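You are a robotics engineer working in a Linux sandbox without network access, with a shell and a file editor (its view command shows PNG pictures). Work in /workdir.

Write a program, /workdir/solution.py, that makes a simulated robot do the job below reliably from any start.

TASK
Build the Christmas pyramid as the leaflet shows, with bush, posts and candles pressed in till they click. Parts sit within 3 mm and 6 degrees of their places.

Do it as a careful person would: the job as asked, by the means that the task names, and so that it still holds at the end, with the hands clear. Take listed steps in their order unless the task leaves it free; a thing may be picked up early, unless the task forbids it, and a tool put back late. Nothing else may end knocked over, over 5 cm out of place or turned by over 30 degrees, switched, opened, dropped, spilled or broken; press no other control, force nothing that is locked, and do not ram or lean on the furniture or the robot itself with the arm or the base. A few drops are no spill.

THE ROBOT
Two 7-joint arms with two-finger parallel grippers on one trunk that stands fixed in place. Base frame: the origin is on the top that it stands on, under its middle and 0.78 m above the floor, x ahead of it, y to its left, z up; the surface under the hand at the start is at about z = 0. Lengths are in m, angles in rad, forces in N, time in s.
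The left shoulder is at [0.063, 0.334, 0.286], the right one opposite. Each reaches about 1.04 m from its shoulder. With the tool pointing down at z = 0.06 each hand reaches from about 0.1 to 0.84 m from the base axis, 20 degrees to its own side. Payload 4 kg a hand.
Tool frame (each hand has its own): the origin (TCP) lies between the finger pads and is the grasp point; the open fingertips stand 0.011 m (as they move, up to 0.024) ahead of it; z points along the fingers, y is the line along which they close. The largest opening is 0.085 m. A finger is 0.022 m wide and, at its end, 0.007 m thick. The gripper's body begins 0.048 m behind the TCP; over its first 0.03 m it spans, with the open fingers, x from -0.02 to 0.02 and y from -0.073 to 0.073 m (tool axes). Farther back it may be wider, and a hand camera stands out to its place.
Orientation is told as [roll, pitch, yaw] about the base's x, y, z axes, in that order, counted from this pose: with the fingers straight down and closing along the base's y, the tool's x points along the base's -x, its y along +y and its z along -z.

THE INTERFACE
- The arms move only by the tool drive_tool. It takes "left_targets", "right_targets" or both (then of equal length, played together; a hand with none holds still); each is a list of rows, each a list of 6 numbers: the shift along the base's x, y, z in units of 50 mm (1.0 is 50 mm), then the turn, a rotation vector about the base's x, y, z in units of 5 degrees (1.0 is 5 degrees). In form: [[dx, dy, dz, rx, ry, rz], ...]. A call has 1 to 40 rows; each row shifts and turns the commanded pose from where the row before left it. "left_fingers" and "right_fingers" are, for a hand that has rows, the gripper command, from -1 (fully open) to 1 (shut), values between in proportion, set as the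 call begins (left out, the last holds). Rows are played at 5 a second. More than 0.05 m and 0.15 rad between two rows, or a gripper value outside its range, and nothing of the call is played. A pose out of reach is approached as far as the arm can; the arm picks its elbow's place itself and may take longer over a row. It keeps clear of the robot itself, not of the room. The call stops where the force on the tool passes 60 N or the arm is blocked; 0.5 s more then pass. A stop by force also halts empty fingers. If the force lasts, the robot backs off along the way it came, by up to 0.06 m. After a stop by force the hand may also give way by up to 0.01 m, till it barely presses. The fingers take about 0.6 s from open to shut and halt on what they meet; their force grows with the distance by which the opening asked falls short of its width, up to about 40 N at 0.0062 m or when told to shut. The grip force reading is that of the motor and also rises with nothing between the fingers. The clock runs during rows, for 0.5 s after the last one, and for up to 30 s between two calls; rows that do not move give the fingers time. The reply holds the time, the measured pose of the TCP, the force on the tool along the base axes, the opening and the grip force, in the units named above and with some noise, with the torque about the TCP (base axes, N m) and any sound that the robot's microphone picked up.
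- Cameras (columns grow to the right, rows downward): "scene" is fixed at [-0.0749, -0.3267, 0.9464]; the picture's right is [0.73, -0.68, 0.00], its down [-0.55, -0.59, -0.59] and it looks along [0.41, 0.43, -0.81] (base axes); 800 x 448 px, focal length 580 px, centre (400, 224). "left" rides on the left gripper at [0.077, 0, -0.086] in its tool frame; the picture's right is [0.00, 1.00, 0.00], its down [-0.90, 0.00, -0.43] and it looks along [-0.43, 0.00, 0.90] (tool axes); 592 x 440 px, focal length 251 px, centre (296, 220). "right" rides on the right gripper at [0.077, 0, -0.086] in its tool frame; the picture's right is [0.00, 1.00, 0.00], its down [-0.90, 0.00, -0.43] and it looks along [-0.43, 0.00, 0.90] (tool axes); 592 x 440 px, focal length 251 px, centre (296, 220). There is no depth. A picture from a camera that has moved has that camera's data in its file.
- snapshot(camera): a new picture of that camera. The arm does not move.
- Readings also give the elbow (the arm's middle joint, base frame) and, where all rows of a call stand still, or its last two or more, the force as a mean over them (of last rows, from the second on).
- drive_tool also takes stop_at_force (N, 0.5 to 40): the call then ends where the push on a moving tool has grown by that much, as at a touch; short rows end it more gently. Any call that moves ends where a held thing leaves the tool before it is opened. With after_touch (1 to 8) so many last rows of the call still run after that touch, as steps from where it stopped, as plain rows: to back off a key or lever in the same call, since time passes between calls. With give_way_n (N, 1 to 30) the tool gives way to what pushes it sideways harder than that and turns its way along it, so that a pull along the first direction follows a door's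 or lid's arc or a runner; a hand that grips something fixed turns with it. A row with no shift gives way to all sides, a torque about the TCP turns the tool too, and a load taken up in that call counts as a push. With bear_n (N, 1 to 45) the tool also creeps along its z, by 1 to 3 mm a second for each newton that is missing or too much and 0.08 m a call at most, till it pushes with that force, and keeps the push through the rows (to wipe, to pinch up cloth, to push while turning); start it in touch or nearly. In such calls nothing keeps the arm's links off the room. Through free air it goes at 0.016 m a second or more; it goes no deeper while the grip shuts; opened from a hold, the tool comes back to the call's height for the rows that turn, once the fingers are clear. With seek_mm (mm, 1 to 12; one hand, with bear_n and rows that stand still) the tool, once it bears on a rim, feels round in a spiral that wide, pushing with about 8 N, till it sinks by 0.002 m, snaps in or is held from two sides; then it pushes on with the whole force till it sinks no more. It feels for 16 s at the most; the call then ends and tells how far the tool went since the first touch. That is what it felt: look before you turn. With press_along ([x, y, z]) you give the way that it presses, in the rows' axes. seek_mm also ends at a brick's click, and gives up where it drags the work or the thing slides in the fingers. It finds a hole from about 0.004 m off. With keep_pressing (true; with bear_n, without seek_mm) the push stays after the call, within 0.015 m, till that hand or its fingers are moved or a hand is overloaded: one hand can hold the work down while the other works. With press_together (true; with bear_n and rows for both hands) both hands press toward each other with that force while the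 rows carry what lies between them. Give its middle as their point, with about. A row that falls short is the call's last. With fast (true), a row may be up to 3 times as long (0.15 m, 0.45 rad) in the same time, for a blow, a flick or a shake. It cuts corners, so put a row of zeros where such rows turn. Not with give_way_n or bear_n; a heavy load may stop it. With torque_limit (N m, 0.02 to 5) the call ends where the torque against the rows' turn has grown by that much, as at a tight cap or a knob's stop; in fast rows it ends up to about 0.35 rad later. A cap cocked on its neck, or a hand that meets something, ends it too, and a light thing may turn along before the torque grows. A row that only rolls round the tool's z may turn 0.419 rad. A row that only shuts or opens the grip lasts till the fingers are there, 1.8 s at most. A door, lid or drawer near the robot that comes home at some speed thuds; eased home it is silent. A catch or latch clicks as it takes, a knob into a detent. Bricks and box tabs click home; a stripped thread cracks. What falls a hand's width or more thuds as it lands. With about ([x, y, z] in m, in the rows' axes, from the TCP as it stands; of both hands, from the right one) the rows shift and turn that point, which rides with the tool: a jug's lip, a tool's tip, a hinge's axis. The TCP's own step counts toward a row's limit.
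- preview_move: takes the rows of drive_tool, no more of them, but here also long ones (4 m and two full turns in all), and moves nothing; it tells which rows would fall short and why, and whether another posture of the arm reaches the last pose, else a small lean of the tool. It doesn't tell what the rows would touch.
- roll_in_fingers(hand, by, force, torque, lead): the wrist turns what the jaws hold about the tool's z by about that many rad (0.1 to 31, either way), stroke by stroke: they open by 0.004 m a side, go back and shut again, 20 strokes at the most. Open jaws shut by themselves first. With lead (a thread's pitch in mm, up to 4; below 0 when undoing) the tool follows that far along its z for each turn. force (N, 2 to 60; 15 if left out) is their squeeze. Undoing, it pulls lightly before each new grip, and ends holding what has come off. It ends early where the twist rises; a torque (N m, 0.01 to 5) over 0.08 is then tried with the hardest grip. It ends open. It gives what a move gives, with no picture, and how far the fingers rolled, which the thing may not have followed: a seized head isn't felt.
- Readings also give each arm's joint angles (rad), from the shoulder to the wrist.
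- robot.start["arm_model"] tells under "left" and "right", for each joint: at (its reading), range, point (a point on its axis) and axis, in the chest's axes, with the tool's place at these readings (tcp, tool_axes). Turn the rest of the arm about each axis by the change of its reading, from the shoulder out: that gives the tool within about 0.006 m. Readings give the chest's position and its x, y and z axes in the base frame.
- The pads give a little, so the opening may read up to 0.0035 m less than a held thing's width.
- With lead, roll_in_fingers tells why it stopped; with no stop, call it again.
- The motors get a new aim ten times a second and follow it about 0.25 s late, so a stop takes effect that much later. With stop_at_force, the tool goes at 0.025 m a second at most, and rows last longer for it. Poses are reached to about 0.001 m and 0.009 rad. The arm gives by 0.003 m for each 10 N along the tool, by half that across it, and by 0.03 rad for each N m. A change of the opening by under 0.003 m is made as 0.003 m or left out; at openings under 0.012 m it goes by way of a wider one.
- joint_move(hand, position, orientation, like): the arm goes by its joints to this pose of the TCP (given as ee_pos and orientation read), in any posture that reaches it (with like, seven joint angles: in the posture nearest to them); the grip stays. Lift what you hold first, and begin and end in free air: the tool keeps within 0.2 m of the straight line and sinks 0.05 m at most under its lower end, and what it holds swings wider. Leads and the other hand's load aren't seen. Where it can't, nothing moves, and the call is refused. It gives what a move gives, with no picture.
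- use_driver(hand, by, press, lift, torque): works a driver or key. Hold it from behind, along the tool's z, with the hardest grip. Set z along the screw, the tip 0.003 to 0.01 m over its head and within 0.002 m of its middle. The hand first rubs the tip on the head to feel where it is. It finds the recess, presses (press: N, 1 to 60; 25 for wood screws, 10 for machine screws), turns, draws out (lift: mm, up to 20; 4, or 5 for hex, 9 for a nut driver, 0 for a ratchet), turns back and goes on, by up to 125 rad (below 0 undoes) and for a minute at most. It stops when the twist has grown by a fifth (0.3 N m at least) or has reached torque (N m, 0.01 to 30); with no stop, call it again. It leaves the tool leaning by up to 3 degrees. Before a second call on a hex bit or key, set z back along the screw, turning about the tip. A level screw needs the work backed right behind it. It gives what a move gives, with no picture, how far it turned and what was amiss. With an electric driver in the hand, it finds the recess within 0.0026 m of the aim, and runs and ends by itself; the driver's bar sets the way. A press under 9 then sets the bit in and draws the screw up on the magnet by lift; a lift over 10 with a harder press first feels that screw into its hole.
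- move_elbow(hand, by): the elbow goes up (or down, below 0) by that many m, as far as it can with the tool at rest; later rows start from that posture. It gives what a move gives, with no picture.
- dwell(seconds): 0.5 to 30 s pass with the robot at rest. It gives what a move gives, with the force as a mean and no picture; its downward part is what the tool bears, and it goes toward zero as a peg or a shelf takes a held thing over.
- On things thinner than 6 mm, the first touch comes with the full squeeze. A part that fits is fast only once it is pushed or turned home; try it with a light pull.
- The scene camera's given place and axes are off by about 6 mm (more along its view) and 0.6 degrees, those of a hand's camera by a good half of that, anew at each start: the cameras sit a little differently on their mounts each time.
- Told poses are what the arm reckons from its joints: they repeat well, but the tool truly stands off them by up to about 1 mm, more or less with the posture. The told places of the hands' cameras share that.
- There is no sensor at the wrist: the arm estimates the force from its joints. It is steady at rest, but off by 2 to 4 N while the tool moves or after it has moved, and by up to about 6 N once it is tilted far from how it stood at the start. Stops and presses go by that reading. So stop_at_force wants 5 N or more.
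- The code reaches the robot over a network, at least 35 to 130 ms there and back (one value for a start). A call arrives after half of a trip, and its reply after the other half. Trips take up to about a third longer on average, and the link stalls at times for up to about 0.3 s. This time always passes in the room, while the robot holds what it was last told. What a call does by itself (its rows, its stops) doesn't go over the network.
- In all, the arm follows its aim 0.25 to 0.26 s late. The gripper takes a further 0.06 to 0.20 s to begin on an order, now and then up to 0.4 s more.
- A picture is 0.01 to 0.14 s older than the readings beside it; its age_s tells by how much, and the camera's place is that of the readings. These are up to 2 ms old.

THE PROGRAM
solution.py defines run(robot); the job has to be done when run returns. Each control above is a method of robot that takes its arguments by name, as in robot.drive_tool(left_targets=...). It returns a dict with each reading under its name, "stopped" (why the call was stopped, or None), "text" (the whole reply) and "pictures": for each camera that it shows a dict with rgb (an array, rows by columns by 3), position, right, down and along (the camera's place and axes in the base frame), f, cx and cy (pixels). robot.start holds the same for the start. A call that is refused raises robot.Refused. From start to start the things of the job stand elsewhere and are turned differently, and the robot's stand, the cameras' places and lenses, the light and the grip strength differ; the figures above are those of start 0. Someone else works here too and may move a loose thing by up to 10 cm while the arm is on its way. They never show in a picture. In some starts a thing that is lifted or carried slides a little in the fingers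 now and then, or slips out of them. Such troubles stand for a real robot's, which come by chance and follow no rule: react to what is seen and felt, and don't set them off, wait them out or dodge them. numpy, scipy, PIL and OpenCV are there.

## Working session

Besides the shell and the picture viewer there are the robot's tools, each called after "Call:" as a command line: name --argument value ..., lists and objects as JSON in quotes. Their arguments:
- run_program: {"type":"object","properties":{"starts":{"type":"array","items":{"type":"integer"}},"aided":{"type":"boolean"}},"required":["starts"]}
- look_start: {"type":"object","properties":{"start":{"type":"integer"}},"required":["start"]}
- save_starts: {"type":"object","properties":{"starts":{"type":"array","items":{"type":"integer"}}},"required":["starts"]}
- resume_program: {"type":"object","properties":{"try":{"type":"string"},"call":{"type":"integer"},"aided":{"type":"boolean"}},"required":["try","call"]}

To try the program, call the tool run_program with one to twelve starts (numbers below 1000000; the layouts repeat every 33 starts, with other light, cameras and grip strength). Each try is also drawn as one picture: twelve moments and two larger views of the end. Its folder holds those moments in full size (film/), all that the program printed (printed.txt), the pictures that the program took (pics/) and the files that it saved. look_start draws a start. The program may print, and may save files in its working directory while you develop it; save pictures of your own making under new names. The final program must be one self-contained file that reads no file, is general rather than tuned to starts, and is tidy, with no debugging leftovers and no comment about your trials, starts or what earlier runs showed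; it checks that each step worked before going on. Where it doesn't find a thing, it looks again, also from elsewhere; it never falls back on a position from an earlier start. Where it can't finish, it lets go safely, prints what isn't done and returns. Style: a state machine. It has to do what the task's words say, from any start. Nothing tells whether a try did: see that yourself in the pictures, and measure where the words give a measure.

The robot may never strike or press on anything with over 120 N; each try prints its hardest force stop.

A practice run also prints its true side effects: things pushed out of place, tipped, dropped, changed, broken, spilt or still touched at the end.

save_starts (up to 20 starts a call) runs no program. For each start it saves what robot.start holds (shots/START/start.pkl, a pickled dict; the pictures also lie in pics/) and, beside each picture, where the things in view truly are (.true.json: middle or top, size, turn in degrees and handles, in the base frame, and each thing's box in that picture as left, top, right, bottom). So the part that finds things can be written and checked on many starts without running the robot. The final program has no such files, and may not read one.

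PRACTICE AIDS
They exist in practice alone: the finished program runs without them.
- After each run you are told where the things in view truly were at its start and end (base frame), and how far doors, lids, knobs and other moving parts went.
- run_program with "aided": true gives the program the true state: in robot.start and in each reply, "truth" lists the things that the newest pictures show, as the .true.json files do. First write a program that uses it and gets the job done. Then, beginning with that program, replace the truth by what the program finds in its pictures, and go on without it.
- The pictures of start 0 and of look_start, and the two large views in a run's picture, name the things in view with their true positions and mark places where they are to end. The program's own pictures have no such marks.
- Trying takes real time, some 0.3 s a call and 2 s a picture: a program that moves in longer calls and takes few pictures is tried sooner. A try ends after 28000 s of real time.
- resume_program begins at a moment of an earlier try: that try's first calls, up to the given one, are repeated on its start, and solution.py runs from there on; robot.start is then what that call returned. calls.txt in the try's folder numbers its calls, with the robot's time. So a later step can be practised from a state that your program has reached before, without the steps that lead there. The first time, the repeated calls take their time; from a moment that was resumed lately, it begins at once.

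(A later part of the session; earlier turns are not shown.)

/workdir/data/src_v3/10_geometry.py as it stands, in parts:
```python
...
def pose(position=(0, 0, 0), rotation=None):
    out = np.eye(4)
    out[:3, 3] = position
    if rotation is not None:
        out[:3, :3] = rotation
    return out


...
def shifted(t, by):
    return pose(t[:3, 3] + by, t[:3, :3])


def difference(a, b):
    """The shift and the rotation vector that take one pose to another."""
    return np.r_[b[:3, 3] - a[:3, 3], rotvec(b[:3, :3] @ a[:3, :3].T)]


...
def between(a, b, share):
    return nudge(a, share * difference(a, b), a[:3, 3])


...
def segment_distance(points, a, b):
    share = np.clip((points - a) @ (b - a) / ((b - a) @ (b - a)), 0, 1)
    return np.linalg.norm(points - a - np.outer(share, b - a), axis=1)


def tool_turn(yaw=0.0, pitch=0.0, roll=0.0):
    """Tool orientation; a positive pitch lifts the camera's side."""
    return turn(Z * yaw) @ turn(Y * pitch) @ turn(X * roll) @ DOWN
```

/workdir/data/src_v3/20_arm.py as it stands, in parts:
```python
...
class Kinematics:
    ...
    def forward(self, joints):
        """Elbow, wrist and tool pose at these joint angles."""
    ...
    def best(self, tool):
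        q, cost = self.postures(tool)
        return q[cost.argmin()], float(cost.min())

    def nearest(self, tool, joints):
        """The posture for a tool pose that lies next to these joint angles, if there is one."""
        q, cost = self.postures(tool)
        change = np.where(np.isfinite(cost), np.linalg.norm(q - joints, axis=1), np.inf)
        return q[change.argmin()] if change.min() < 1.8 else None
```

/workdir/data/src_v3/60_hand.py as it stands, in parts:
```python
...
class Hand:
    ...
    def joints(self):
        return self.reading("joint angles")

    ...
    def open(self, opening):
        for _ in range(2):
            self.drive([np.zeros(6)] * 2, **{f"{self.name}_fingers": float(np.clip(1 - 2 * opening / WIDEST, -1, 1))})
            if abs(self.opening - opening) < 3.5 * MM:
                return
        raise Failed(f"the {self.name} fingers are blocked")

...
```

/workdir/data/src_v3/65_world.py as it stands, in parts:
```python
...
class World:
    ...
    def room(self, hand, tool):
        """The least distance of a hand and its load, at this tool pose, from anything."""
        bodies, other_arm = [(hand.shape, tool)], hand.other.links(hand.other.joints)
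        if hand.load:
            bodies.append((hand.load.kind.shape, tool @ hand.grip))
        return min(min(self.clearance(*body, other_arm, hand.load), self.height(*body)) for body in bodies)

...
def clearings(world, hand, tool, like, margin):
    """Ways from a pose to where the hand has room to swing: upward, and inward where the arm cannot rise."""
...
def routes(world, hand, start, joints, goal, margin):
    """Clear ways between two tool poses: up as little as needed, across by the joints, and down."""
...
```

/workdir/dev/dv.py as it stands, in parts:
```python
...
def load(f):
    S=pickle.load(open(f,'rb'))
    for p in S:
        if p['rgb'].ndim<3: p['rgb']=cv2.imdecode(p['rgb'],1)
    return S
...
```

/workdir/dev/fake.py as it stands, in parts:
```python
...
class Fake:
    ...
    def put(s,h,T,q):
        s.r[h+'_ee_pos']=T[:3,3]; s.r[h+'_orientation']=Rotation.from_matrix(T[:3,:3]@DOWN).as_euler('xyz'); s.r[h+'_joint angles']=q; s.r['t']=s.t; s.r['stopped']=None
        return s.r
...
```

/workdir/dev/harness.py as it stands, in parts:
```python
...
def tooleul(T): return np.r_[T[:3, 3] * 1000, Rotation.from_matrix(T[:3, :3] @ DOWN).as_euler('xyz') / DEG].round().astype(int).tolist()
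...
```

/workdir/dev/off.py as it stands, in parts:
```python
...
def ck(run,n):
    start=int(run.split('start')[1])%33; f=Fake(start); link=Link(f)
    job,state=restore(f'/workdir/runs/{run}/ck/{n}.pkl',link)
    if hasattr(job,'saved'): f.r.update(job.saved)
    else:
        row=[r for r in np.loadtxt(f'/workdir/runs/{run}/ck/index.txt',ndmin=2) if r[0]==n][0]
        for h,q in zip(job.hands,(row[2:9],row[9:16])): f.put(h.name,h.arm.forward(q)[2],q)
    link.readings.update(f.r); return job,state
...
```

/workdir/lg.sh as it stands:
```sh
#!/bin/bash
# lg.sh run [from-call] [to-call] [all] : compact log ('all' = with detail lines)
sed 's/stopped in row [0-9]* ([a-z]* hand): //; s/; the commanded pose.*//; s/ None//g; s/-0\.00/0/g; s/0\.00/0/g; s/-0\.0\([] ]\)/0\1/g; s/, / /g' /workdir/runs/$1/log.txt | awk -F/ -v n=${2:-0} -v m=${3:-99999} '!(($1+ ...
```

```bash
cd /workdir; cat > v/t8.py <<'E'
exec(open('/workdir/dev/off.py').read())
job,st=ck(sys.argv[1],int(sys.argv[2])); w=job.world; h=job.hand
print(st,h.name,tooleul(h.tool),h.joints.round(2),'other',tooleul(h.other.tool),'room',w.room(h,h.tool), h.load and h.load.kind.name)
goals=[pose((x,y*h.side,.38),tool_turn(math.pi+yaw*h.side)) for yaw in (0,-1.3,1.3) for x,y in ((.42,.2),(.36,.48))]+[shifted(job.plan.put.tool,.18*Z)]
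for g in goals:
  print('goal',tooleul(g),h.arm.best(g)[0].round(1),w.room(h,g))
  for up,down,q in itertools.islice(routes(w,h,h.tool,h.joints,g,.02),2):
    T0=up[-1] if up else h.tool; q0=h.arm.nearest(T0,h.joints) if up else h.joints
    P=np.array([h.arm.forward(q0+s*(q-q0))[2][:3,3] for s in np.linspace(0,1,30)])
    print('   up',len(up),tooleul(T0),q0.round(1),q.round(1),'dev %.0f sink %.0f'%(segment_distance(P,P[0],P[-1]).max()*1000,(min(P[0,2],P[-1,2])-P[:,2].min())*1000))
print([ (tooleul(c[-1]),q.round(1)) for c,q in clearings(w,h,h.tool,h.joints,.02)])
E
python3 v/t8.py 019_start18 125;python3 v/t8.py 019_start18 141; ls runs/019_start25/ck | sort -n | awk '$1+0>755' | head -5; ./lg.sh 019_start25 755 792 all | grep -v "sink" | awk '!s[$2 $3 $4 $5]++' | head -30
```

```text
State.ALIGN right [508, -421, 69, -2, -34, -12] [-0.71  0.76 -0.77  2.37 -0.84 -0.71 -2.22] other [300, 630, 330, 0, 0, -151] room 0.02313093716404959 turntable
goal [420, -200, 380, 0, 0, 180] [ 0.3  0.2  0.   1.4 -0.   1.5 -0.3] 0.025
   up 2 [450, -409, 279, -2, -34, -12] [-1.2 -0.2 -0.9  2.2 -0.3  0.4 -2.9] [ 0.3  0.2  0.   1.4 -0.   1.5 -0.3] dev 30 sink 0
   up 2 [450, -409, 279, -2, -34, -12] [-1.2 -0.2 -0.9  2.2 -0.3  0.4 -2.9] [ 0.3  0.2  0.   1.3 -0.   1.6 -0.3] dev 34 sink 0
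goal [360, -480, 380, 0, 0, 180] [-0.5  0.1 -0.   1.6 -0.   1.5  0.5] 0.025
   up 0 [508, -421, 69, -2, -34, -12] [-0.7  0.8 -0.8  2.4 -0.8 -0.7 -2.2] [-0.5  0.1 -0.   1.6 -0.   1.5  0.5] dev 114 sink 0
   up 1 [508, -421, 99, -2, -34, -12] [-0.7  0.6 -0.7  2.4 -0.9 -0.6 -2.2] [-0.5  0.1 -0.   1.6 -0.   1.5  0.5] dev 116 sink 0
goal [420, -200, 380, 0, 0, -106] [ 0.3  0.2  0.   1.4 -0.   1.5  1. ] 0.025
   up 2 [450, -409, 279, -2, -34, -12] [-1.2 -0.2 -0.9  2.2 -0.3  0.4 -2.9] [ 0.3  0.2  0.   1.4 -0.   1.5  1. ] dev 30 sink 0
   up 2 [450, -409, 279, -2, -34, -12] [-1.2 -0.2 -0.9  2.2 -0.3  0.4 -2.9] [ 0.3  0.2  0.   1.3 -0.   1.6  1. ] dev 34 sink 0
goal [360, -480, 380, 0, 0, -106] [-0.5  0.1 -0.   1.6 -0.   1.5  1.8] 0.025
   up 1 [508, -421, 99, -2, -34, -12] [-0.7  0.6 -0.7  2.4 -0.9 -0.6 -2.2] [-0.5  0.1 -0.   1.6 -0.   1.5  1.8] dev 116 sink 0
   up 1 [508, -421, 99, -2, -34, -12] [-0.7  0.6 -0.7  2.4 -0.9 -0.6 -2.2] [-0.5  0.1 -0.   1.5 -0.   1.6  1.8] dev 128 sink 0
goal [420, -200, 380, 0, 0, 106] [ 0.3  0.2  0.   1.4  0.   1.5 -1.6] 0.025
   up 2 [450, -409, 279, -2, -34, -12] [-1.2 -0.2 -0.9  2.2 -0.3  0.4 -2.9] [ 0.3  0.2  0.   1.4  0.   1.5 -1.6] dev 30 sink 0
   up 2 [450, -409, 279, -2, -34, -12] [-1.2 -0.2 -0.9  2.2 -0.3  0.4 -2.9] [ 0.3  0.2  0.   1.3  0.   1.6 -1.6] dev 34 sink 0
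goal [360, -480, 380, 0, 0, 106] [-0.5  0.1 -0.   1.6 -0.   1.5 -0.8] 0.025
   up 0 [508, -421, 69, -2, -34, -12] [-0.7  0.8 -0.8  2.4 -0.8 -0.7 -2.2] [-0.5  0.1 -0.   1.6 -0.   1.5 -0.8] dev 114 sink 0
   up 1 [508, -421, 99, -2, -34, -12] [-0.7  0.6 -0.7  2.4 -0.9 -0.6 -2.2] [-0.5  0.1 -0.   1.6 -0.   1.5 -0.8] dev 116 sink 0
goal [347, -80, 272, 0, -42, 0] [1.3 0.1 0.  2.2 1.  0.9 1.2] 0.025
   up 2 [450, -409, 279, -2, -34, -12] [-1.2 -0.2 -0.9  2.2 -0.3  0.4 -2.9] [1.3 0.1 0.  2.2 1.  0.9 1.2] dev 34 sink 31
   up 2 [450, -409, 279, -2, -34, -12] [-1.2 -0.2 -0.9  2.2 -0.3  0.4 -2.9] [1.3 0.  0.  2.2 0.9 1.  1.3] dev 34 sink 21
[([508, -421, 69, -2, -34, -12], array([-0.8,  0.8, -0.9,  2.4, -0.9, -0.8, -2.1])), ([508, -421, 99, -2, -34, -12], array([-0.7,  0.6, -0.7,  2.4, -0.9, -0.6, -2.2])), ([508, -421, 129, -2, -34, -12], array([-0.8,  0.5, -0.8,  2.3, -1.1, -0.5, -2. ])), ([508, -421, 169, -2, -34, -12], array([-0.9,  0.4, -1. ,  2.3, -1.5, -0.5, -1.7])), ([508, -421, 219, -2, -34, -12], array([-1.2,  0.6, -1.6,  2.2, -1.7, -0.9, -1.4])), ([450, -409, 279, -2, -34, -12], array([-1.2, -0.2, -0.9,  2.2, -0.3,  0.4, -2.9]))]
State.RECOVER right [450, -409, 699, -2, -34, -12] [-0.88  0.21 -1.36  0.55 -2.51 -1.96 -0.23] other [300, 630, 330, 0, 0, -151] room 0.025 turntable
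goal [420, -200, 380, 0, 0, 180] [ 0.3  0.2  0.   1.4 -0.   1.5 -0.3] 0.025
   up 0 [450, -409, 699, -2, -34, -12] [-0.9  0.2 -1.4  0.6 -2.5 -2.  -0.2] [ 0.3  0.2  0.   1.4 -0.   1.5 -0.3] dev 427 sink 0
   up 0 [450, -409, 699, -2, -34, -12] [-0.9  0.2 -1.4  0.6 -2.5 -2.  -0.2] [ 0.3  0.2  0.   1.3 -0.   1.6 -0.3] dev 436 sink 0
goal [360, -480, 380, 0, 0, 180] [-0.5  0.1 -0.   1.6 -0.   1.5  0.5] 0.025
   up 0 [450, -409, 699, -2, -34, -12] [-0.9  0.2 -1.4  0.6 -2.5 -2.  -0.2] [-0.5  0.1 -0.   1.6 -0.   1.5  0.5] dev 338 sink 0
   up 0 [450, -409, 699, -2, -34, -12] [-0.9  0.2 -1.4  0.6 -2.5 -2.  -0.2] [-0.5  0.1 -0.   1.5 -0.   1.6  0.5] dev 352 sink 0
goal [420, -200, 380, 0, 0, -106] [ 0.3  0.2  0.   1.4 -0.   1.5  1. ] 0.025
   up 0 [450, -409, 699, -2, -34, -12] [-0.9  0.2 -1.4  0.6 -2.5 -2.  -0.2] [ 0.3  0.2  0.   1.4 -0.   1.5  1. ] dev 427 sink 0
   up 0 [450, -409, 699, -2, -34, -12] [-0.9  0.2 -1.4  0.6 -2.5 -2.  -0.2] [ 0.3  0.2  0.   1.3 -0.   1.6  1. ] dev 436 sink 0
goal [360, -480, 380, 0, 0, -106] [-0.5  0.1 -0.   1.6 -0.   1.5  1.8] 0.025
   up 0 [450, -409, 699, -2, -34, -12] [-0.9  0.2 -1.4  0.6 -2.5 -2.  -0.2] [-0.5  0.1 -0.   1.6 -0.   1.5  1.8] dev 338 sink 0
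   up 0 [450, -409, 699, -2, -34, -12] [-0.9  0.2 -1.4  0.6 -2.5 -2.  -0.2] [-0.5  0.1 -0.   1.5 -0.   1.6  1.8] dev 352 sink 0
goal [420, -200, 380, 0, 0, 106] [ 0.3  0.2  0.   1.4  0.   1.5 -1.6] 0.025
   up 0 [450, -409, 699, -2, -34, -12] [-0.9  0.2 -1.4  0.6 -2.5 -2.  -0.2] [ 0.3  0.2  0.   1.4  0.   1.5 -1.6] dev 427 sink 0
   up 0 [450, -409, 699, -2, -34, -12] [-0.9  0.2 -1.4  0.6 -2.5 -2.  -0.2] [ 0.3  0.2  0.   1.3  0.   1.6 -1.6] dev 436 sink 0
goal [360, -480, 380, 0, 0, 106] [-0.5  0.1 -0.   1.6 -0.   1.5 -0.8] 0.025
   up 0 [450, -409, 699, -2, -34, -12] [-0.9  0.2 -1.4  0.6 -2.5 -2.  -0.2] [-0.5  0.1 -0.   1.6 -0.   1.5 -0.8] dev 338 sink 0
   up 0 [450, -409, 699, -2, -34, -12] [-0.9  0.2 -1.4  0.6 -2.5 -2.  -0.2] [-0.5  0.1 -0.   1.5 -0.   1.6 -0.8] dev 352 sink 0
goal [347, -80, 272, 0, -42, 0] [1.3 0.1 0.  2.2 1.  0.9 1.2] 0.025
   up 0 [450, -409, 699, -2, -34, -12] [-0.9  0.2 -1.4  0.6 -2.5 -2.  -0.2] [1.3 0.  0.  2.2 0.9 1.  1.3] dev 493 sink 4
   up 0 [450, -409, 699, -2, -34, -12] [-0.9  0.2 -1.4  0.6 -2.5 -2.  -0.2] [ 1.3 -0.  -0.   2.1  0.8  1.   1.4] dev 497 sink 3
[([450, -409, 699, -2, -34, -12], array([-0.7,  0.1, -0.7,  0.6, -2.9, -1.9, -0.1]))]
763.pkl
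791.pkl
792.pkl
793.pkl
794.pkl
755/1281 ~register 0.54 245.96 [-1.02 -1.96 0.02 0 0 0.01]
755/1281 hub 0.49 629.55 [360.3 -79.0 183.5 -0.1 0.5 -60.9] (truth [0.55 -0.87 0.50] -91.00 1)
755/1281 ~seat? vane 5 True 0.73 512.44 [-0.98 -0.49 1.14 -0.69 -0.79 -0.25] (truth [0.69 -1.18 -0.53] 149.00 5)
755/1281 FITTED vane 5 (truth [0.69 -1.18 -0.53] 149.00 5) askew 0
755/1281 ~-- CHOOSE cpu 139 real 2889
763/1305 ~-- FIND cpu 141 real 2924
763/1305 ~foot 0.68 381.14 [360.0 -78.2 8.3 0 0.0 -0.1]
763/1305 ~seat? vane 2 True 0.74 73.00 [-0.17 -0.30 1.00 -0.36 0.07 1.44] (truth [1.72 -1.84 -0.38] -31.00 6)
763/1305 ~cost 3.95 2.36 0.59
763/1305 ~cost 3.08 0.73 1.85
763/1305 PLAN vane right seat cost 2.36 0.59 grasp (35 -10 36 30 0 0) take (241 142 44 28 3 0) 38 put (467 246 42 -2 11 -158) 44
766/1314 ~close 0.75 256.01 moved [-0.18 0.72 -1.30 1.48 -0.91 0.16] (truth [0.77 -1.66 0.74] -90 3)
768/1321 ~close 0.77 472.84 moved [-0.26 0.75 -0.86 1.37 -0.38 0.06] (truth [0.70 -1.63 0.73] -90 3)
771/1326 ~grasped 27.30 of 28.00 [0.11 0.53 -0.92 -0.04 0.24 0.36] [1.90 -1.40 -1.10]
773/1329 REFUSED joint_move was refused: it found no way there; nothing moved
774/1331 detour 0.02 (420 -200 380 0 0 180)
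776/1334 detour 0.02 (360 -480 380 0 0 180)
787/1355 detour 0.01 (420 -200 380 0 0 180)
789/1360 detour 0.01 (360 -480 380 0 0 180)
791/1364 FAILED SET_DOWN the right hand has no clear way
791/1364 ~-- RECOVER cpu 151 real 3078
792/1374 REPLAN 0.77 (467 246 43 -2 11 -158)
792/1374 ~-- RECOVER cpu 154 real 3088
```

```bash
cd /workdir; python3 v/t8.py 019_start25 791; sed -n 771,792p runs/019_start25/calls.txt | tr '\n' ';';  ./lg.sh 019_start25 771 791 all | cut -c1-70 | uniq -c | head -40; cat runs/019_start*/log.txt | grep -c REFUSED;  grep -c REFUSED runs/019_start*/log.txt; grep REFUSED runs/019_start*/log.txt | cut -d' ' -f2- | sort | uniq -c
```

```text
State.RECOVER right [230, 114, 638, 30, 3, 0] [ 1.33  0.29  0.7   0.55  2.48 -1.94 -1.08] other [300, 630, 330, 0, 0, -151] room 0.025 vane
goal [420, -200, 380, 0, 0, 180] [ 0.3  0.2 -0.   1.4 -0.   1.5 -0.3] 0.025
   up 0 [230, 114, 638, 30, 3, 0] [ 1.3  0.3  0.7  0.6  2.5 -1.9 -1.1] [ 0.3  0.2 -0.   1.4 -0.   1.5 -0.3] dev 487 sink 0
   up 0 [230, 114, 638, 30, 3, 0] [ 1.3  0.3  0.7  0.6  2.5 -1.9 -1.1] [ 0.3  0.2 -0.   1.3 -0.   1.6 -0.3] dev 495 sink 0
goal [360, -480, 380, 0, 0, 180] [-0.5  0.1  0.   1.6 -0.   1.5  0.5] 0.025
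   up 0 [230, 114, 638, 30, 3, 0] [ 1.3  0.3  0.7  0.6  2.5 -1.9 -1.1] [-0.5  0.1  0.   1.6 -0.   1.5  0.5] dev 575 sink 0
   up 0 [230, 114, 638, 30, 3, 0] [ 1.3  0.3  0.7  0.6  2.5 -1.9 -1.1] [-0.5  0.1 -0.   1.5 -0.   1.6  0.5] dev 577 sink 0
goal [420, -200, 380, 0, 0, -106] [ 0.3  0.2 -0.   1.4 -0.   1.5  1. ] 0.025
   up 0 [230, 114, 638, 30, 3, 0] [ 1.3  0.3  0.7  0.6  2.5 -1.9 -1.1] [ 0.3  0.2 -0.   1.4 -0.   1.5  1. ] dev 487 sink 0
   up 0 [230, 114, 638, 30, 3, 0] [ 1.3  0.3  0.7  0.6  2.5 -1.9 -1.1] [ 0.3  0.2 -0.   1.3 -0.   1.6  1. ] dev 495 sink 0
goal [360, -480, 380, 0, 0, -106] [-0.5  0.1  0.   1.6  0.   1.5  1.8] 0.025
   up 0 [230, 114, 638, 30, 3, 0] [ 1.3  0.3  0.7  0.6  2.5 -1.9 -1.1] [-0.5  0.1  0.   1.6  0.   1.5  1.8] dev 575 sink 0
   up 0 [230, 114, 638, 30, 3, 0] [ 1.3  0.3  0.7  0.6  2.5 -1.9 -1.1] [-0.5  0.1 -0.   1.5  0.   1.6  1.8] dev 577 sink 0
goal [420, -200, 380, 0, 0, 106] [ 0.3  0.2 -0.   1.4 -0.   1.5 -1.6] 0.025
   up 0 [230, 114, 638, 30, 3, 0] [ 1.3  0.3  0.7  0.6  2.5 -1.9 -1.1] [ 0.3  0.2 -0.   1.4 -0.   1.5 -1.6] dev 487 sink 0
   up 0 [230, 114, 638, 30, 3, 0] [ 1.3  0.3  0.7  0.6  2.5 -1.9 -1.1] [ 0.3  0.2 -0.   1.3 -0.   1.6 -1.6] dev 495 sink 0
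goal [360, -480, 380, 0, 0, 106] [-0.5  0.1  0.   1.6 -0.   1.5 -0.8] 0.025
   up 0 [230, 114, 638, 30, 3, 0] [ 1.3  0.3  0.7  0.6  2.5 -1.9 -1.1] [-0.5  0.1  0.   1.6 -0.   1.5 -0.8] dev 575 sink 0
   up 0 [230, 114, 638, 30, 3, 0] [ 1.3  0.3  0.7  0.6  2.5 -1.9 -1.1] [-0.5  0.1 -0.   1.5 -0.   1.6 -0.8] dev 577 sink 0
goal [467, 246, 222, -2, 11, -158] [ 1.   0.9  0.   0.7  0.1  1.3 -0.6] 0.025
   up 0 [230, 114, 638, 30, 3, 0] [ 1.3  0.3  0.7  0.6  2.5 -1.9 -1.1] [ 1.   0.9  0.   0.6  0.1  1.4 -0.6] dev 432 sink 0
   up 0 [230, 114, 638, 30, 3, 0] [ 1.3  0.3  0.7  0.6  2.5 -1.9 -1.1] [ 1.   0.9  0.   0.5  0.1  1.6 -0.6] dev 440 sink 0
[([230, 114, 638, 30, 3, 0], array([ 1.2,  0.3,  0.3,  0.5,  2.6, -1.9, -1.1]))]
771 1326.7 s drive_tool;772 1328.2 s drive_tool;773 1329.5 s drive_tool;774 1331.3 s drive_tool;775 1333.0 s drive_tool;776 1334.8 s drive_tool;777 1337.0 s drive_tool;778 1338.8 s drive_tool;779 1340.6 s drive_tool;780 1342.4 s drive_tool;781 1344.3 s drive_tool;782 1346.1 s drive_tool;783 1348.1 s drive_tool;784 1349.9 s drive_tool;785 1352.0 s drive_tool;786 1353.7 s drive_tool;787 1355.6 s drive_tool;788 1358.7 s drive_tool;789 1360.6 s drive_tool;790 1363.0 s drive_tool;791 1364.9 s drive_tool;792 1374.0 s drive_tool;      1 771/1326 ~grasped 27.30 of 28.00 [0.11 0.53 -0.92 -0.04 0.24 0.36] [1.
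      3 773/1329 REFUSED joint_move was refused: it found no way there; nothin
      1 774/1331 REFUSED joint_move was refused: it found no way there; nothin
      1 774/1331 detour 0.02 (420 -200 380 0 0 180)
      1 774/1331 REFUSED joint_move was refused: it found no way there; nothin
      3 775/1333 REFUSED joint_move was refused: it found no way there; nothin
      1 776/1334 REFUSED joint_move was refused: it found no way there; nothin
      1 776/1334 detour 0.02 (360 -480 380 0 0 180)
      2 776/1334 REFUSED joint_move was refused: it found no way there; nothin
      3 777/1337 REFUSED joint_move was refused: it found no way there; nothin
      1 778/1338 REFUSED joint_move was refused: it found no way there; nothin
      1 778/1338 detour 0.02 (420 -200 380 0 0 -106)
      1 778/1338 REFUSED joint_move was refused: it found no way there; nothin
      3 779/1340 REFUSED joint_move was refused: it found no way there; nothin
      1 780/1342 REFUSED joint_move was refused: it found no way there; nothin
      1 780/1342 detour 0.02 (360 -480 380 0 0 -106)
      1 780/1342 REFUSED joint_move was refused: it found no way there; nothin
      3 781/1344 REFUSED joint_move was refused: it found no way there; nothin
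      1 782/1346 REFUSED joint_move was refused: it found no way there; nothin
      1 782/1346 detour 0.02 (420 -200 380 0 0 106)
      2 782/1346 REFUSED joint_move was refused: it found no way there; nothin
      3 783/1348 REFUSED joint_move was refused: it found no way there; nothin
      1 784/1349 REFUSED joint_move was refused: it found no way there; nothin
      1 784/1349 detour 0.02 (360 -480 380 0 0 106)
      2 784/1349 REFUSED joint_move was refused: it found no way there; nothin
      2 785/1352 REFUSED joint_move was refused: it found no way there; nothin
      3 786/1353 REFUSED joint_move was refused: it found no way there; nothin
      5 787/1355 REFUSED joint_move was refused: it found no way there; nothin
      1 787/1355 detour 0.01 (420 -200 380 0 0 180)
      2 787/1355 REFUSED joint_move was refused: it found no way there; nothin
      3 788/1358 REFUSED joint_move was refused: it found no way there; nothin
      1 789/1360 REFUSED joint_move was refused: it found no way there; nothin
      1 789/1360 detour 0.01 (360 -480 380 0 0 180)
      2 789/1360 REFUSED joint_move was refused: it found no way there; nothin
      3 790/1363 REFUSED joint_move was refused: it found no way there; nothin
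      1 791/1364 REFUSED joint_move was refused: it found no way there; nothin
      1 791/1364 detour 0.01 (420 -200 380 0 0 -106)
      4 791/1364 REFUSED joint_move was refused: it found no way there; nothin
      1 791/1364 detour 0.01 (360 -480 380 0 0 -106)
      4 791/1364 REFUSED joint_move was refused: it found no way there; nothin
257
runs/019_start0/log.txt:2
runs/019_start12/log.txt:0
runs/019_start18/log.txt:181
runs/019_start2/log.txt:2
runs/019_start22/log.txt:0
runs/019_start25/log.txt:72
runs/019_start5/log.txt:0
runs/019_start7/log.txt:0
    257 REFUSED joint_move was refused: it found no way there; nothing moved
```

```bash
cd /workdir; cat > v/t9.py <<'E'
exec(open('/workdir/dev/off.py').read())
def jac(arm,q):
    T=arm.forward(q)[2]; return np.array([difference(T,arm.forward(q+1e-5*e)[2])/1e-5 for e in np.eye(7)]).T
def drive(arm,q,goal):
    T0=arm.forward(q)[2]
    for s in np.linspace(0,1,40):
        q=q+np.linalg.pinv(jac(arm,q))@difference(arm.forward(q)[2],between(T0,goal,s))
    return q
def dev(arm,q0,q):
    P=np.array([arm.forward(q0+s*(q-q0))[2][:3,3] for s in np.linspace(0,1,30)])
    return 'dev %.0f sink %.0f'%(segment_distance(P,P[0],P[-1]).max()*1000,(min(P[0,2],P[-1,2])-P[:,2].min())*1000)
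job,st=ck('019_start18',125); h=job.hand; q=h.joints; T=h.tool
for p in ((508,-421,219),(450,-409,279),(450,-409,309),(450,-409,699)):
    q=drive(h.arm,q,pose(np.array(p)/1000,T[:3,:3])); print(p,q.round(2),dev(h.arm,q,np.array([1.3,.1,0,2.2,1,.9,1.2])),dev(h.arm,q,np.array([.3,.2,0,1.4,0,1.5,-.3])))
job,st=ck('019_start25',791); h=job.hand; q=h.joints; T=h.tool
for p in ((230,114,400),(241,142,250),(241,142,130)):
    q=drive(h.arm,q,pose(np.array(p)/1000,T[:3,:3])); print(p,q.round(2),dev(h.arm,q,np.array([1,.9,0,.7,.1,1.3,-.6])),dev(h.arm,q,np.array([.3,.2,0,1.4,0,1.5,-.3])))
E
python3 v/t9.py
```

```text
(508, -421, 219) [-0.86  0.22 -0.83  2.22 -2.13 -0.31 -1.03] dev 128 sink 33 dev 184 sink 0
(450, -409, 279) [-1.16 -0.16 -0.89  2.24 -3.4  -0.42  0.23] dev 167 sink 62 dev 273 sink 0
(450, -409, 309) [-1.12 -0.22 -0.8   2.16 -3.45 -0.55  0.28] dev 188 sink 54 dev 305 sink 0
(450, -409, 699) [-0.88  0.13 -1.08  0.58 -2.77 -1.91 -0.16] dev 459 sink 8 dev 399 sink 0
(230, 114, 400) [ 1.61  0.09  0.67  1.62  2.7  -1.08 -0.84] dev 372 sink 0 dev 388 sink 0
(241, 142, 250) [ 1.48  0.31  0.58  1.89  2.35 -0.73 -0.43] dev 217 sink 0 dev 306 sink 0
(241, 142, 130) [ 1.28  0.51  0.35  2.06  1.86 -0.49  0.11] dev 105 sink 0 dev 242 sink 0
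```

```bash
cd /workdir; for s in 0 2 5 7 12 25; do echo "== $s"; W=190 ./lg.sh 019_start$s | grep -v "PLAN\|found\|FITTED\|calibrated\|detour\|REFUSED\|SET_DOWN\| foot (" | grep -v "close 0.[45][0-9]\|no side view" | head -32; done
```

```text
== 0
430/677   in 15.36 hop [0 0] left 12.46 off [0.2 -0.1 11.0]
431/677   truth 
437/683   in 15.36 hop [1.10 0] left 2.96 off [0.86 0.55 1.46]
585/901 grip 0.58 324.65 [-1.91 0.57 0.08 -1.59 0.02 -0.47] slid 0.63 [-1.21 -0.01 -0.02 -1.76 -0.87 1.29] was (truth [-0.20 0.31 0.16] -30 3) now ([0.05 -1.98 0.58])
626/955 hub 0.54 850.47 [361.3 121.3 181.4 -0.9 -0.4 61.3] (truth [-1.05 -1.38 2.58] -149.00 1)
657/1005 hub 0.54 799.32 [361.5 121.5 182.2 0.3 -0.3 61.2] (truth [-0.52 -1.34 1.79] -148.00 1)
689/1053 hub 0.52 634.58 [361.2 120.6 181.4 0.6 -0.5 61.1] (truth [-0.26 -1.38 2.64] -148.00 1)
723/1117 hub 0.53 717.42 [360.8 121.1 181.9 0.0 -0.1 61.3] (truth [-0.81 -0.05 2.06] -149.00 1)
738/1149 seat? spindle 0 True 0.50 10.23 [-0.24 -0.55 0 0.15 -0.07 0.01] (truth [-0.84 -0.29 0.50] -75.00 0)
== 2
77/152   pressed False [-0.23 -0.06 -2.40]
90/171   top press True [0.2 0.0 -6.9]
155/268   in 20.50 hop [0 0] left 4.20 off [0.4 0.9 126.3]
156/268   truth (truth [-0.33 0.68 1.05] 150 0)
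159/271   in 20.50 hop [1.10 0] left 4.60 off [1.4 0.7 126.7]
163/275   in 20.50 hop [-1.10 0] left 4.20 off [-1.0 0.7 126.3]
166/278   in 20.50 hop [0 1.10] left 4.10 off [0.7 1.8 126.2]
169/281   in 20.50 hop [0 -1.10] left 0.20 off [0.4 0.0 122.3]
209/342 gone candle 0.18 193.52 [336.0 -244.4 9.0 0 0.0 3.6]
282/486 UNWATCHED 0.67
425/679 grip 0.70 99.04 [-1.75 -0.71 0.45 -0.09 -0.67 -0.02] slid 0.71 [-2.23 -0.83 1.00 -0.26 -0.39 -0.03] was  now 
467/734   pressed False [0.46 -0.10 2.22]
482/757   top press True [0.1 -0.6 -5.9]
557/875 grip 0.78 99.29 [0.85 0.52 -1.88 -0.55 -0.50 -0.12] slid 0.78 [0.91 0.57 -1.96 -0.57 -0.51 -0.13] was  now 
610/945 FLATTEN left (309 348 60 0 20 -67) [335.7 421.2 2.4 -55.9 -2.7 -107.7] (truth [-8.4 4.5 -6.2] 168.00 33)
620/973 seat? spindle 0 False 0 0 [0 0 0 0 0 0] (truth [-0.24 -1.10 -0.39] -19.00 0)
620/973 seat? spruce 2 True 0.49 49.71 [-0.12 0.15 0.61 -0.33 2.11 0] (truth [1.28 -1.17 -0.97] 152.00 0)
728/1130 grip 0.55 389.04 [-1.03 -1.06 -1.10 0.27 -0.36 0.33] slid 0.69 [-2.81 -0.44 0.14 1.18 1.13 -0.20] was (truth [0.91 0.92 1.90] 149.00 2) now ([-0.39 0.59 0.80])
== 5
123/219 FAILED GRASP the fingers missed the turntable
128/233 close 0.03 350.44 moved [0.7 1.1 -0.3 0 -0.1 -8.1] (truth [45.9 -81.6 0.0] -36.00 0)
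128/233 FAILED APPROACH the turntable is not where it was
245/401 grip 0.62 147.81 [-0.7 0.5 1.2 -0.1 3.7 0] slid 0.63 [-0.7 0.5 1.2 -0.2 3.7 -0.1] was (truth [0.36 -0.21 -1.23] -14.00 3) now ([0.42 -0.88 -0.16])
297/496 grip 0.71 266.69 [-0.87 0.89 1.28 -0.02 -1.54 0.02] slid 0.71 [-0.83 0.92 1.28 -0.03 -1.66 0.04] was (truth [-0.22 -0.22 -0.27] 15.00 0) now ([-0.12 1.80 -0.70])
392/631 grip 0.70 433.50 [-0.3 0.1 3.8 0.2 0.2 -0.1] slid 0.70 [-0.3 0.1 3.8 0.2 0.2 -0.1] was (truth [-0.1 -0.1 -3.6] -90 0) now ([-0.13 0.13 0.19])
470/736 grip 0.73 112.49 [-0.58 0.40 2.15 0.25 0.55 -0.05] slid 0.74 [-0.75 0.69 2.18 0.53 0.73 -0.17] was  now 
597/904 grip 0.70 295.69 [0.25 0.50 -1.54 1.51 0.57 -1.11] slid 0.71 [0.35 0.70 -1.62 2.09 0.64 -0.95] was (truth [0.35 0.45 0.19] -30 2) now ([1.00 0.69 -1.02])
657/1001 grip 0.76 400.14 [0.89 -0.17 1.21 0.58 0.80 -0.70] slid 0.76 [0.90 -0.15 1.21 0.69 0.82 -0.73] was (truth [-0.97 -0.44 -0.63] 90 1) now ([-0.40 0.20 0.50])
774/1188 seat? spindle 0 False 0.39 9.10 [-0.20 -0.59 0 0.16 -0.05 0] (truth [0.79 1.54 -1.46] -84.00 0)
774/1188 hub 0.55 2380.31 [359.6 120.2 184.5 -0.6 0.3 60.0] (truth [0.54 0.59 -0.49] -150 1)
== 7
194/312 UNWATCHED 0.72
384/588 grip 0.67 138.77 [-0.79 0.65 0.65 0.10 -0.98 -0.02] slid 0.66 [-0.68 0.75 0.70 0.20 -1.11 -0.06] was  now 
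480/713 grip 0.71 96.50 [-0.55 0.29 1.88 0 -0.52 0] slid 0.71 [-0.59 0.17 1.94 -0.12 -0.50 0.01] was  now 
658/981 grip 0.64 375.62 [-2.63 0.35 0.93 1.08 1.24 -0.58] slid 0.67 [-3.1 -0.3 0.8 1.0 2.2 -0.3] was (truth [0.51 1.85 1.38] 151.00 2) now ([-0.88 0.08 1.08])
714/1067 seat? spindle 0 False 0.41 11.47 [-0.04 0.33 0 -0.07 -0.01 0] (truth [-0.79 -0.95 -0.80] -27.00 0)
== 12
62/138 foot 0.06 436.08 [361.0 -80.6 9.4 0.0 -0.1 -0.7]
576/879   ! joint_move stopped (right hand): the held thing left the tool
577/880 FAILED ALIGN the vane slipped out
587/905 FLATTEN right (306 158 73 0 0 -113) [233.9 128.7 12.3 -84.4 -7.4 16.3] (truth [-0.62 0.54 1.02] -145.00 87)
612/956 grip 0.64 398.35 [-0.24 -0.02 -0.09 -1.25 0.43 0.50] slid 0.69 [-0.53 0.76 -0.01 0.39 0.82 -0.13] was (truth [-0.60 0.44 1.12] 90 2) now ([-0.61 -0.05 0.76])
640/1010 grip 0.63 296.60 [0.24 0.51 -0.16 -0.32 0.69 -0.55] slid 0.71 [-0.76 0.39 0.66 0.54 1.62 1.02] was (truth [-0.46 -0.31 -1.13] -150 1) now ([-1.02 -1.29 -0.89])
743/1175 hub 0.52 545.29 [389.8 -89.1 184.0 0.6 -0.1 1.9] (truth [-0.76 0.32 0.01] -88.00 0)
758/1207 hub 0.54 2455.60 [389.6 -89.7 182.9 0.7 -0.1 1.4] (truth [-0.56 0.92 1.09] -88.00 0)
== 25
79/161   pressed False [0.50 0.12 -0.68]
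93/182   top press True [0.3 0.9 -5.4]
279/480 close 0.17 133.02 moved [3.5 -2.5 -0.1 0 0.0 -0.1] (truth [8.0 -11.6 -1.5] -93.00 14)
279/480 FAILED APPROACH the post is not where it was
307/540 grip 0.58 246.56 [1.58 -0.12 -0.65 -0.06 0.36 0] slid 0.59 [1.49 -0.10 -0.34 -0.13 0.85 0.03] was (truth [-0.50 0.33 -0.08] -66.00 2) now ([-0.41 -1.46 -0.74])
377/648 UNWATCHED 0.81
562/915 hub 0.53 1179.78 [360.8 -78.1 183.5 -0.4 0.1 -59.4] (truth [0.06 -0.97 0.55] -90 1)
566/926 FLATTEN right (317 336 45 0 20 -67) [315.7 419.8 22.9 133.6 3.6 -65.5] (truth [-5.0 -1.7 -1.4] -150 48)
579/966 foot 0.42 276.13 [360.3 -76.9 8.5 0 0.0 -0.2]
579/966 seat? spindle 0 False 0.35 30.56 [-0.34 -0.02 0 0.03 -0.45 0] (truth [1.48 -0.52 0.08] -84.00 0)
579/966 turntable 0.49 103.87 [360.8 -77.0 56.3 -0.8 0.4 62.7] (truth [0.34 -2.18 0.65] 28.00 0)
579/966 seat? turntable 0 True 0.48 105.50 [0.81 -0.05 -1.22 -0.79 0.28 0.42] (truth [0.17 -1.46 1.24] 28.00 0)
579/966 seat? spruce 0 False 0.38 50.05 [0.08 -0.18 0.04 -0.86 -0.48 0.01] (truth [3.3 -3.5 0.9] 141.00 0)
579/966 seat? spruce 2 False 0.26 18.08 [-0.29 0.57 -0.22 -0.80 -0.41 0.01] (truth [-0.9 -4.2 0.3] 54.00 0)
579/966 seat? spruce 1 True 0.48 67.69 [0.08 0.53 -1.50 0.66 0.74 0] (truth [0.41 -0.26 2.46] 92.00 0)
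608/1036 foot 0.55 1661.85 [361.0 -78.6 9.0 0.0 0.0 0.2]
608/1036 turntable 0.59 445.41 [361.0 -78.2 57.6 1.1 1.2 58.4] (truth [-0.40 -0.91 -0.64] 28.00 0)
608/1036 seat? spruce 2 True 0.49 124.69 [0.25 0.48 -1.10 -0.99 -0.32 0.01] (truth [-0.29 -2.00 0.72] 54.00 0)
608/1036 seat? spruce 1 True 0.50 164.64 [0.69 0.08 0 -1.51 -0.56 0.02] (truth [-0.52 -1.90 -1.62] 92.00 0)
638/1082 hub 0.51 808.53 [361.2 -78.6 183.0 -0.6 0.3 -59.9] (truth [-0.40 -0.44 0.98] -90 1)
653/1110 foot 0.53 299.26 [360.5 -80.8 8.4 0.0 0.0 -0.2]
656/1115 hub 0.54 1291.67 [360.4 -80.4 181.5 -1.2 -0.2 -59.8] (truth [0.29 1.14 2.48] -90 1)
666/1126 hub 0.50 855.63 [360.4 -80.1 181.6 -0.1 -0.9 -60.2] (truth [-0.30 0.82 2.43] -90 1)
685/1157 hub 0.55 1526.38 [360.3 -80.5 183.4 0.6 -1.3 -59.7] (truth [0.08 1.27 0.56] -90 1)
697/1170 hub 0.52 895.54 [361.2 -79.5 183.7 -0.2 -1.1 -61.2] (truth [0.91 1.14 0.35] -91.00 1)
705/1186 replanning (0.01 0.04)
745/1270 hub 0.54 930.55 [361.2 -77.7 183.4 -0.7 -0.7 -61.2] (truth [0.73 -0.58 0.64] -91.00 1)
755/1281 hub 0.49 629.55 [360.3 -79.0 183.5 -0.1 0.5 -60.9] (truth [0.55 -0.87 0.50] -91.00 1)
```

```bash
cd /workdir; W=190 ./lg.sh 019_start25 340 790 | grep "PLAN [bv]\|found\|FLATTEN\|FITTED [bv]\|replann" ; W=190 ./lg.sh 019_start25 0 60 | grep "found vane \|found beam"; echo; W=190 ./lg.sh 019_start2 190 480 | grep "PLAN [sc]\|found\|gone"; W=190 ./lg.sh 019_start2 0 60 | grep "found candle"
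```

```text
364/628 found vane holder (0.58 0.25 0.19) 
364/628 PLAN beam right seat 0 cost 1.54 0.30 grasp (-9 0 29 0 -25 0) take (144 -24 35 7 -22 -113) 42 put (360 -70 189 0 -25 -90) 42
398/671 FITTED beam 0 (truth [0 -1.05 1.34] 90 0) askew 0
566/926 FLATTEN right (317 336 45 0 20 -67) [315.7 419.8 22.9 133.6 3.6 -65.5] (truth [-5.0 -1.7 -1.4] -150 48)
579/966 found spindle (0.27 0.22) ((484 602 0 0 0 7))
579/966 found spindle (0.43 0.25) ((502 573 9 -134 87 44))
579/966 found spruce () ()
579/966 found vane (0.76 0.39) ((290 412 2 -32 10 -64))
579/966 found vane holder (0.30 0.24) 
587/998 found spindle (0.30 0.25) ((660 799 0 0 0 1))
587/998 found spindle (0.42 0.35) ((806 800 8 -59 89 121))
587/998 found spruce (0.22 0.21) ((590 801 11 20 88 -168))
587/998 found vane holder (0.21 0.17) 
608/1036 found vane holder (0.46 0.43) 
608/1036 PLAN vane right seat 1 cost 0.25 1.74 grasp (14 0 41 0 0 180) take (382 217 51 5 -4 -179) 24 put (396 -78 230 0 -1 -180) 24
638/1082 FITTED vane 1 (truth [-0.50 -1.16 -0.22] -90 6) askew 0
638/1082 PLAN vane left seat 4 cost 0.25 1.15 grasp (14 0 41 0 0 180) take (318 405 33 33 -10 116) 24 put (328 -79 231 0 1 0) 24
666/1126 FITTED vane 4 (truth [0.23 0.23 1.22] 90 6) askew 0
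666/1126 PLAN vane left seat 2 cost 0.87 1.72 grasp (19 0 41 0 12 0) take (385 151 49 -1 14 1) 24 put (380 -46 228 -1 13 60) 18
697/1170 FITTED vane 2 (truth [0.52 1.58 -0.86] -31.00 6) askew 0
697/1170 PLAN vane left seat cost 1.22 0.46 grasp (35 -10 36 30 0 0) take (243 141 47 28 4 0) 44 put (453 239 42 -2 11 68) 44
705/1186 replanning (0.01 0.04)
705/1186 PLAN vane right seat cost 0.48 0.48 grasp (39 -10 36 -31 -10 -174) take (181 220 41 -2 -8 167) 44 put (214 -254 40 2 -23 -158) 44
726/1233 PLAN vane right seat 5 cost 0.68 1.58 grasp (14 0 41 0 0 180) take (187 -253 45 32 -11 -157) 24 put (343 -108 231 -1 1 59) 18
755/1281 FITTED vane 5 (truth [0.69 -1.18 -0.53] 149.00 5) askew 0
763/1305 PLAN vane right seat cost 2.36 0.59 grasp (35 -10 36 30 0 0) take (241 142 44 28 3 0) 38 put (467 246 42 -2 11 -158) 44
773/1329 REFUSED joint_move was refused: it found no way there; nothing moved
773/1329 REFUSED joint_move was refused: it found no way there; nothing moved
773/1329 REFUSED joint_move was refused: it found no way there; nothing moved
774/1331 REFUSED joint_move was refused: it found no way there; nothing moved
774/1331 REFUSED joint_move was refused: it found no way there; nothing moved
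775/1333 REFUSED joint_move was refused: it found no way there; nothing moved
775/1333 REFUSED joint_move was refused: it found no way there; nothing moved
775/1333 REFUSED joint_move was refused: it found no way there; nothing moved
776/1334 REFUSED joint_move was refused: it found no way there; nothing moved
776/1334 REFUSED joint_move was refused: it found no way there; nothing moved
776/1334 REFUSED joint_move was refused: it found no way there; nothing moved
777/1337 REFUSED joint_move was refused: it found no way there; nothing moved
777/1337 REFUSED joint_move was refused: it found no way there; nothing moved
777/1337 REFUSED joint_move was refused: it found no way there; nothing moved
778/1338 REFUSED joint_move was refused: it found no way there; nothing moved
778/1338 REFUSED joint_move was refused: it found no way there; nothing moved
779/1340 REFUSED joint_move was refused: it found no way there; nothing moved
779/1340 REFUSED joint_move was refused: it found no way there; nothing moved
779/1340 REFUSED joint_move was refused: it found no way there; nothing moved
780/1342 REFUSED joint_move was refused: it found no way there; nothing moved
780/1342 REFUSED joint_move was refused: it found no way there; nothing moved
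781/1344 REFUSED joint_move was refused: it found no way there; nothing moved
781/1344 REFUSED joint_move was refused: it found no way there; nothing moved
781/1344 REFUSED joint_move was refused: it found no way there; nothing moved
782/1346 REFUSED joint_move was refused: it found no way there; nothing moved
782/1346 REFUSED joint_move was refused: it found no way there; nothing moved
782/1346 REFUSED joint_move was refused: it found no way there; nothing moved
783/1348 REFUSED joint_move was refused: it found no way there; nothing moved
783/1348 REFUSED joint_move was refused: it found no way there; nothing moved
783/1348 REFUSED joint_move was refused: it found no way there; nothing moved
784/1349 REFUSED joint_move was refused: it found no way there; nothing moved
784/1349 REFUSED joint_move was refused: it found no way there; nothing moved
784/1349 REFUSED joint_move was refused: it found no way there; nothing moved
785/1352 REFUSED joint_move was refused: it found no way there; nothing moved
785/1352 REFUSED joint_move was refused: it found no way there; nothing moved
786/1353 REFUSED joint_move was refused: it found no way there; nothing moved
786/1353 REFUSED joint_move was refused: it found no way there; nothing moved
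786/1353 REFUSED joint_move was refused: it found no way there; nothing moved
787/1355 REFUSED joint_move was refused: it found no way there; nothing moved
787/1355 REFUSED joint_move was refused: it found no way there; nothing moved
787/1355 REFUSED joint_move was refused: it found no way there; nothing moved
787/1355 REFUSED joint_move was refused: it found no way there; nothing moved
787/1355 REFUSED joint_move was refused: it found no way there; nothing moved
787/1355 REFUSED joint_move was refused: it found no way there; nothing moved
787/1355 REFUSED joint_move was refused: it found no way there; nothing moved
788/1358 REFUSED joint_move was refused: it found no way there; nothing moved
788/1358 REFUSED joint_move was refused: it found no way there; nothing moved
788/1358 REFUSED joint_move was refused: it found no way there; nothing moved
789/1360 REFUSED joint_move was refused: it found no way there; nothing moved
789/1360 REFUSED joint_move was refused: it found no way there; nothing moved
789/1360 REFUSED joint_move was refused: it found no way there; nothing moved
790/1363 REFUSED joint_move was refused: it found no way there; nothing moved
790/1363 REFUSED joint_move was refused: it found no way there; nothing moved
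790/1363 REFUSED joint_move was refused: it found no way there; nothing moved
50/93 found beam (0.77 0.36) ((146 -33 7 -8 -4 69))
50/93 found vane (0.73 0.67 0.62 0.62 0.58 0.57 0.28) ((206 149 14 1 4 0) (316 420 23 134 4 -66) (365 213 7 -6 2 1) (216 391 28 148 1 -120) (143 218 2 -29 -3 -13) (364 148 11 -4 5 0))
50/93 found vane holder (0.55 0.53 0.52 0.42 0.30 0.26 0.22) 

201/311 PLAN spruce left seat 2 cost 0.38 0.69 grasp (-7 0 41 0 -25 0) take (396 -230 50 0 -25 -15) 38 put (384 -43 104 0 -25 -135) 38
209/342 gone candle 0.18 193.52 [336.0 -244.4 9.0 0 0.0 3.6]
214/350 REFUSED joint_move was refused: it found no way there; nothing moved
214/350 REFUSED joint_move was refused: it found no way there; nothing moved
234/385 PLAN spruce left seat 0 cost 0.16 0.91 grasp (4 0 43 0 12 0) take (401 -281 52 0 12 120) 38 put (323 -80 106 0 11 -151) 38
262/435 PLAN spruce left seat 1 cost 0.51 0.95 grasp (-7 0 41 0 -25 0) take (398 -331 51 0 -25 -45) 38 put (379 -117 105 -1 -24 91) 38
405/647 PLAN candle left seat 0 cost 0.06 0.16 grasp (4 0 66 0 12 0) take (335 -306 75 0 12 105) 30 put (434 -23 95 0 12 45) 30
439/693 PLAN candle left seat 1 cost 0.20 0.13 grasp (8 0 65 0 25 0) take (337 -367 74 0 25 86) 30 put (436 -128 93 0 25 45) 30
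50/89 found candle (0.75 0.74 0.73 0.68 0.24) ((336 -310 9 0 0 -5) (336 -244 9 0 0 4) (336 -440 8 0 0 -1) (336 -375 8 0 0 0))
```

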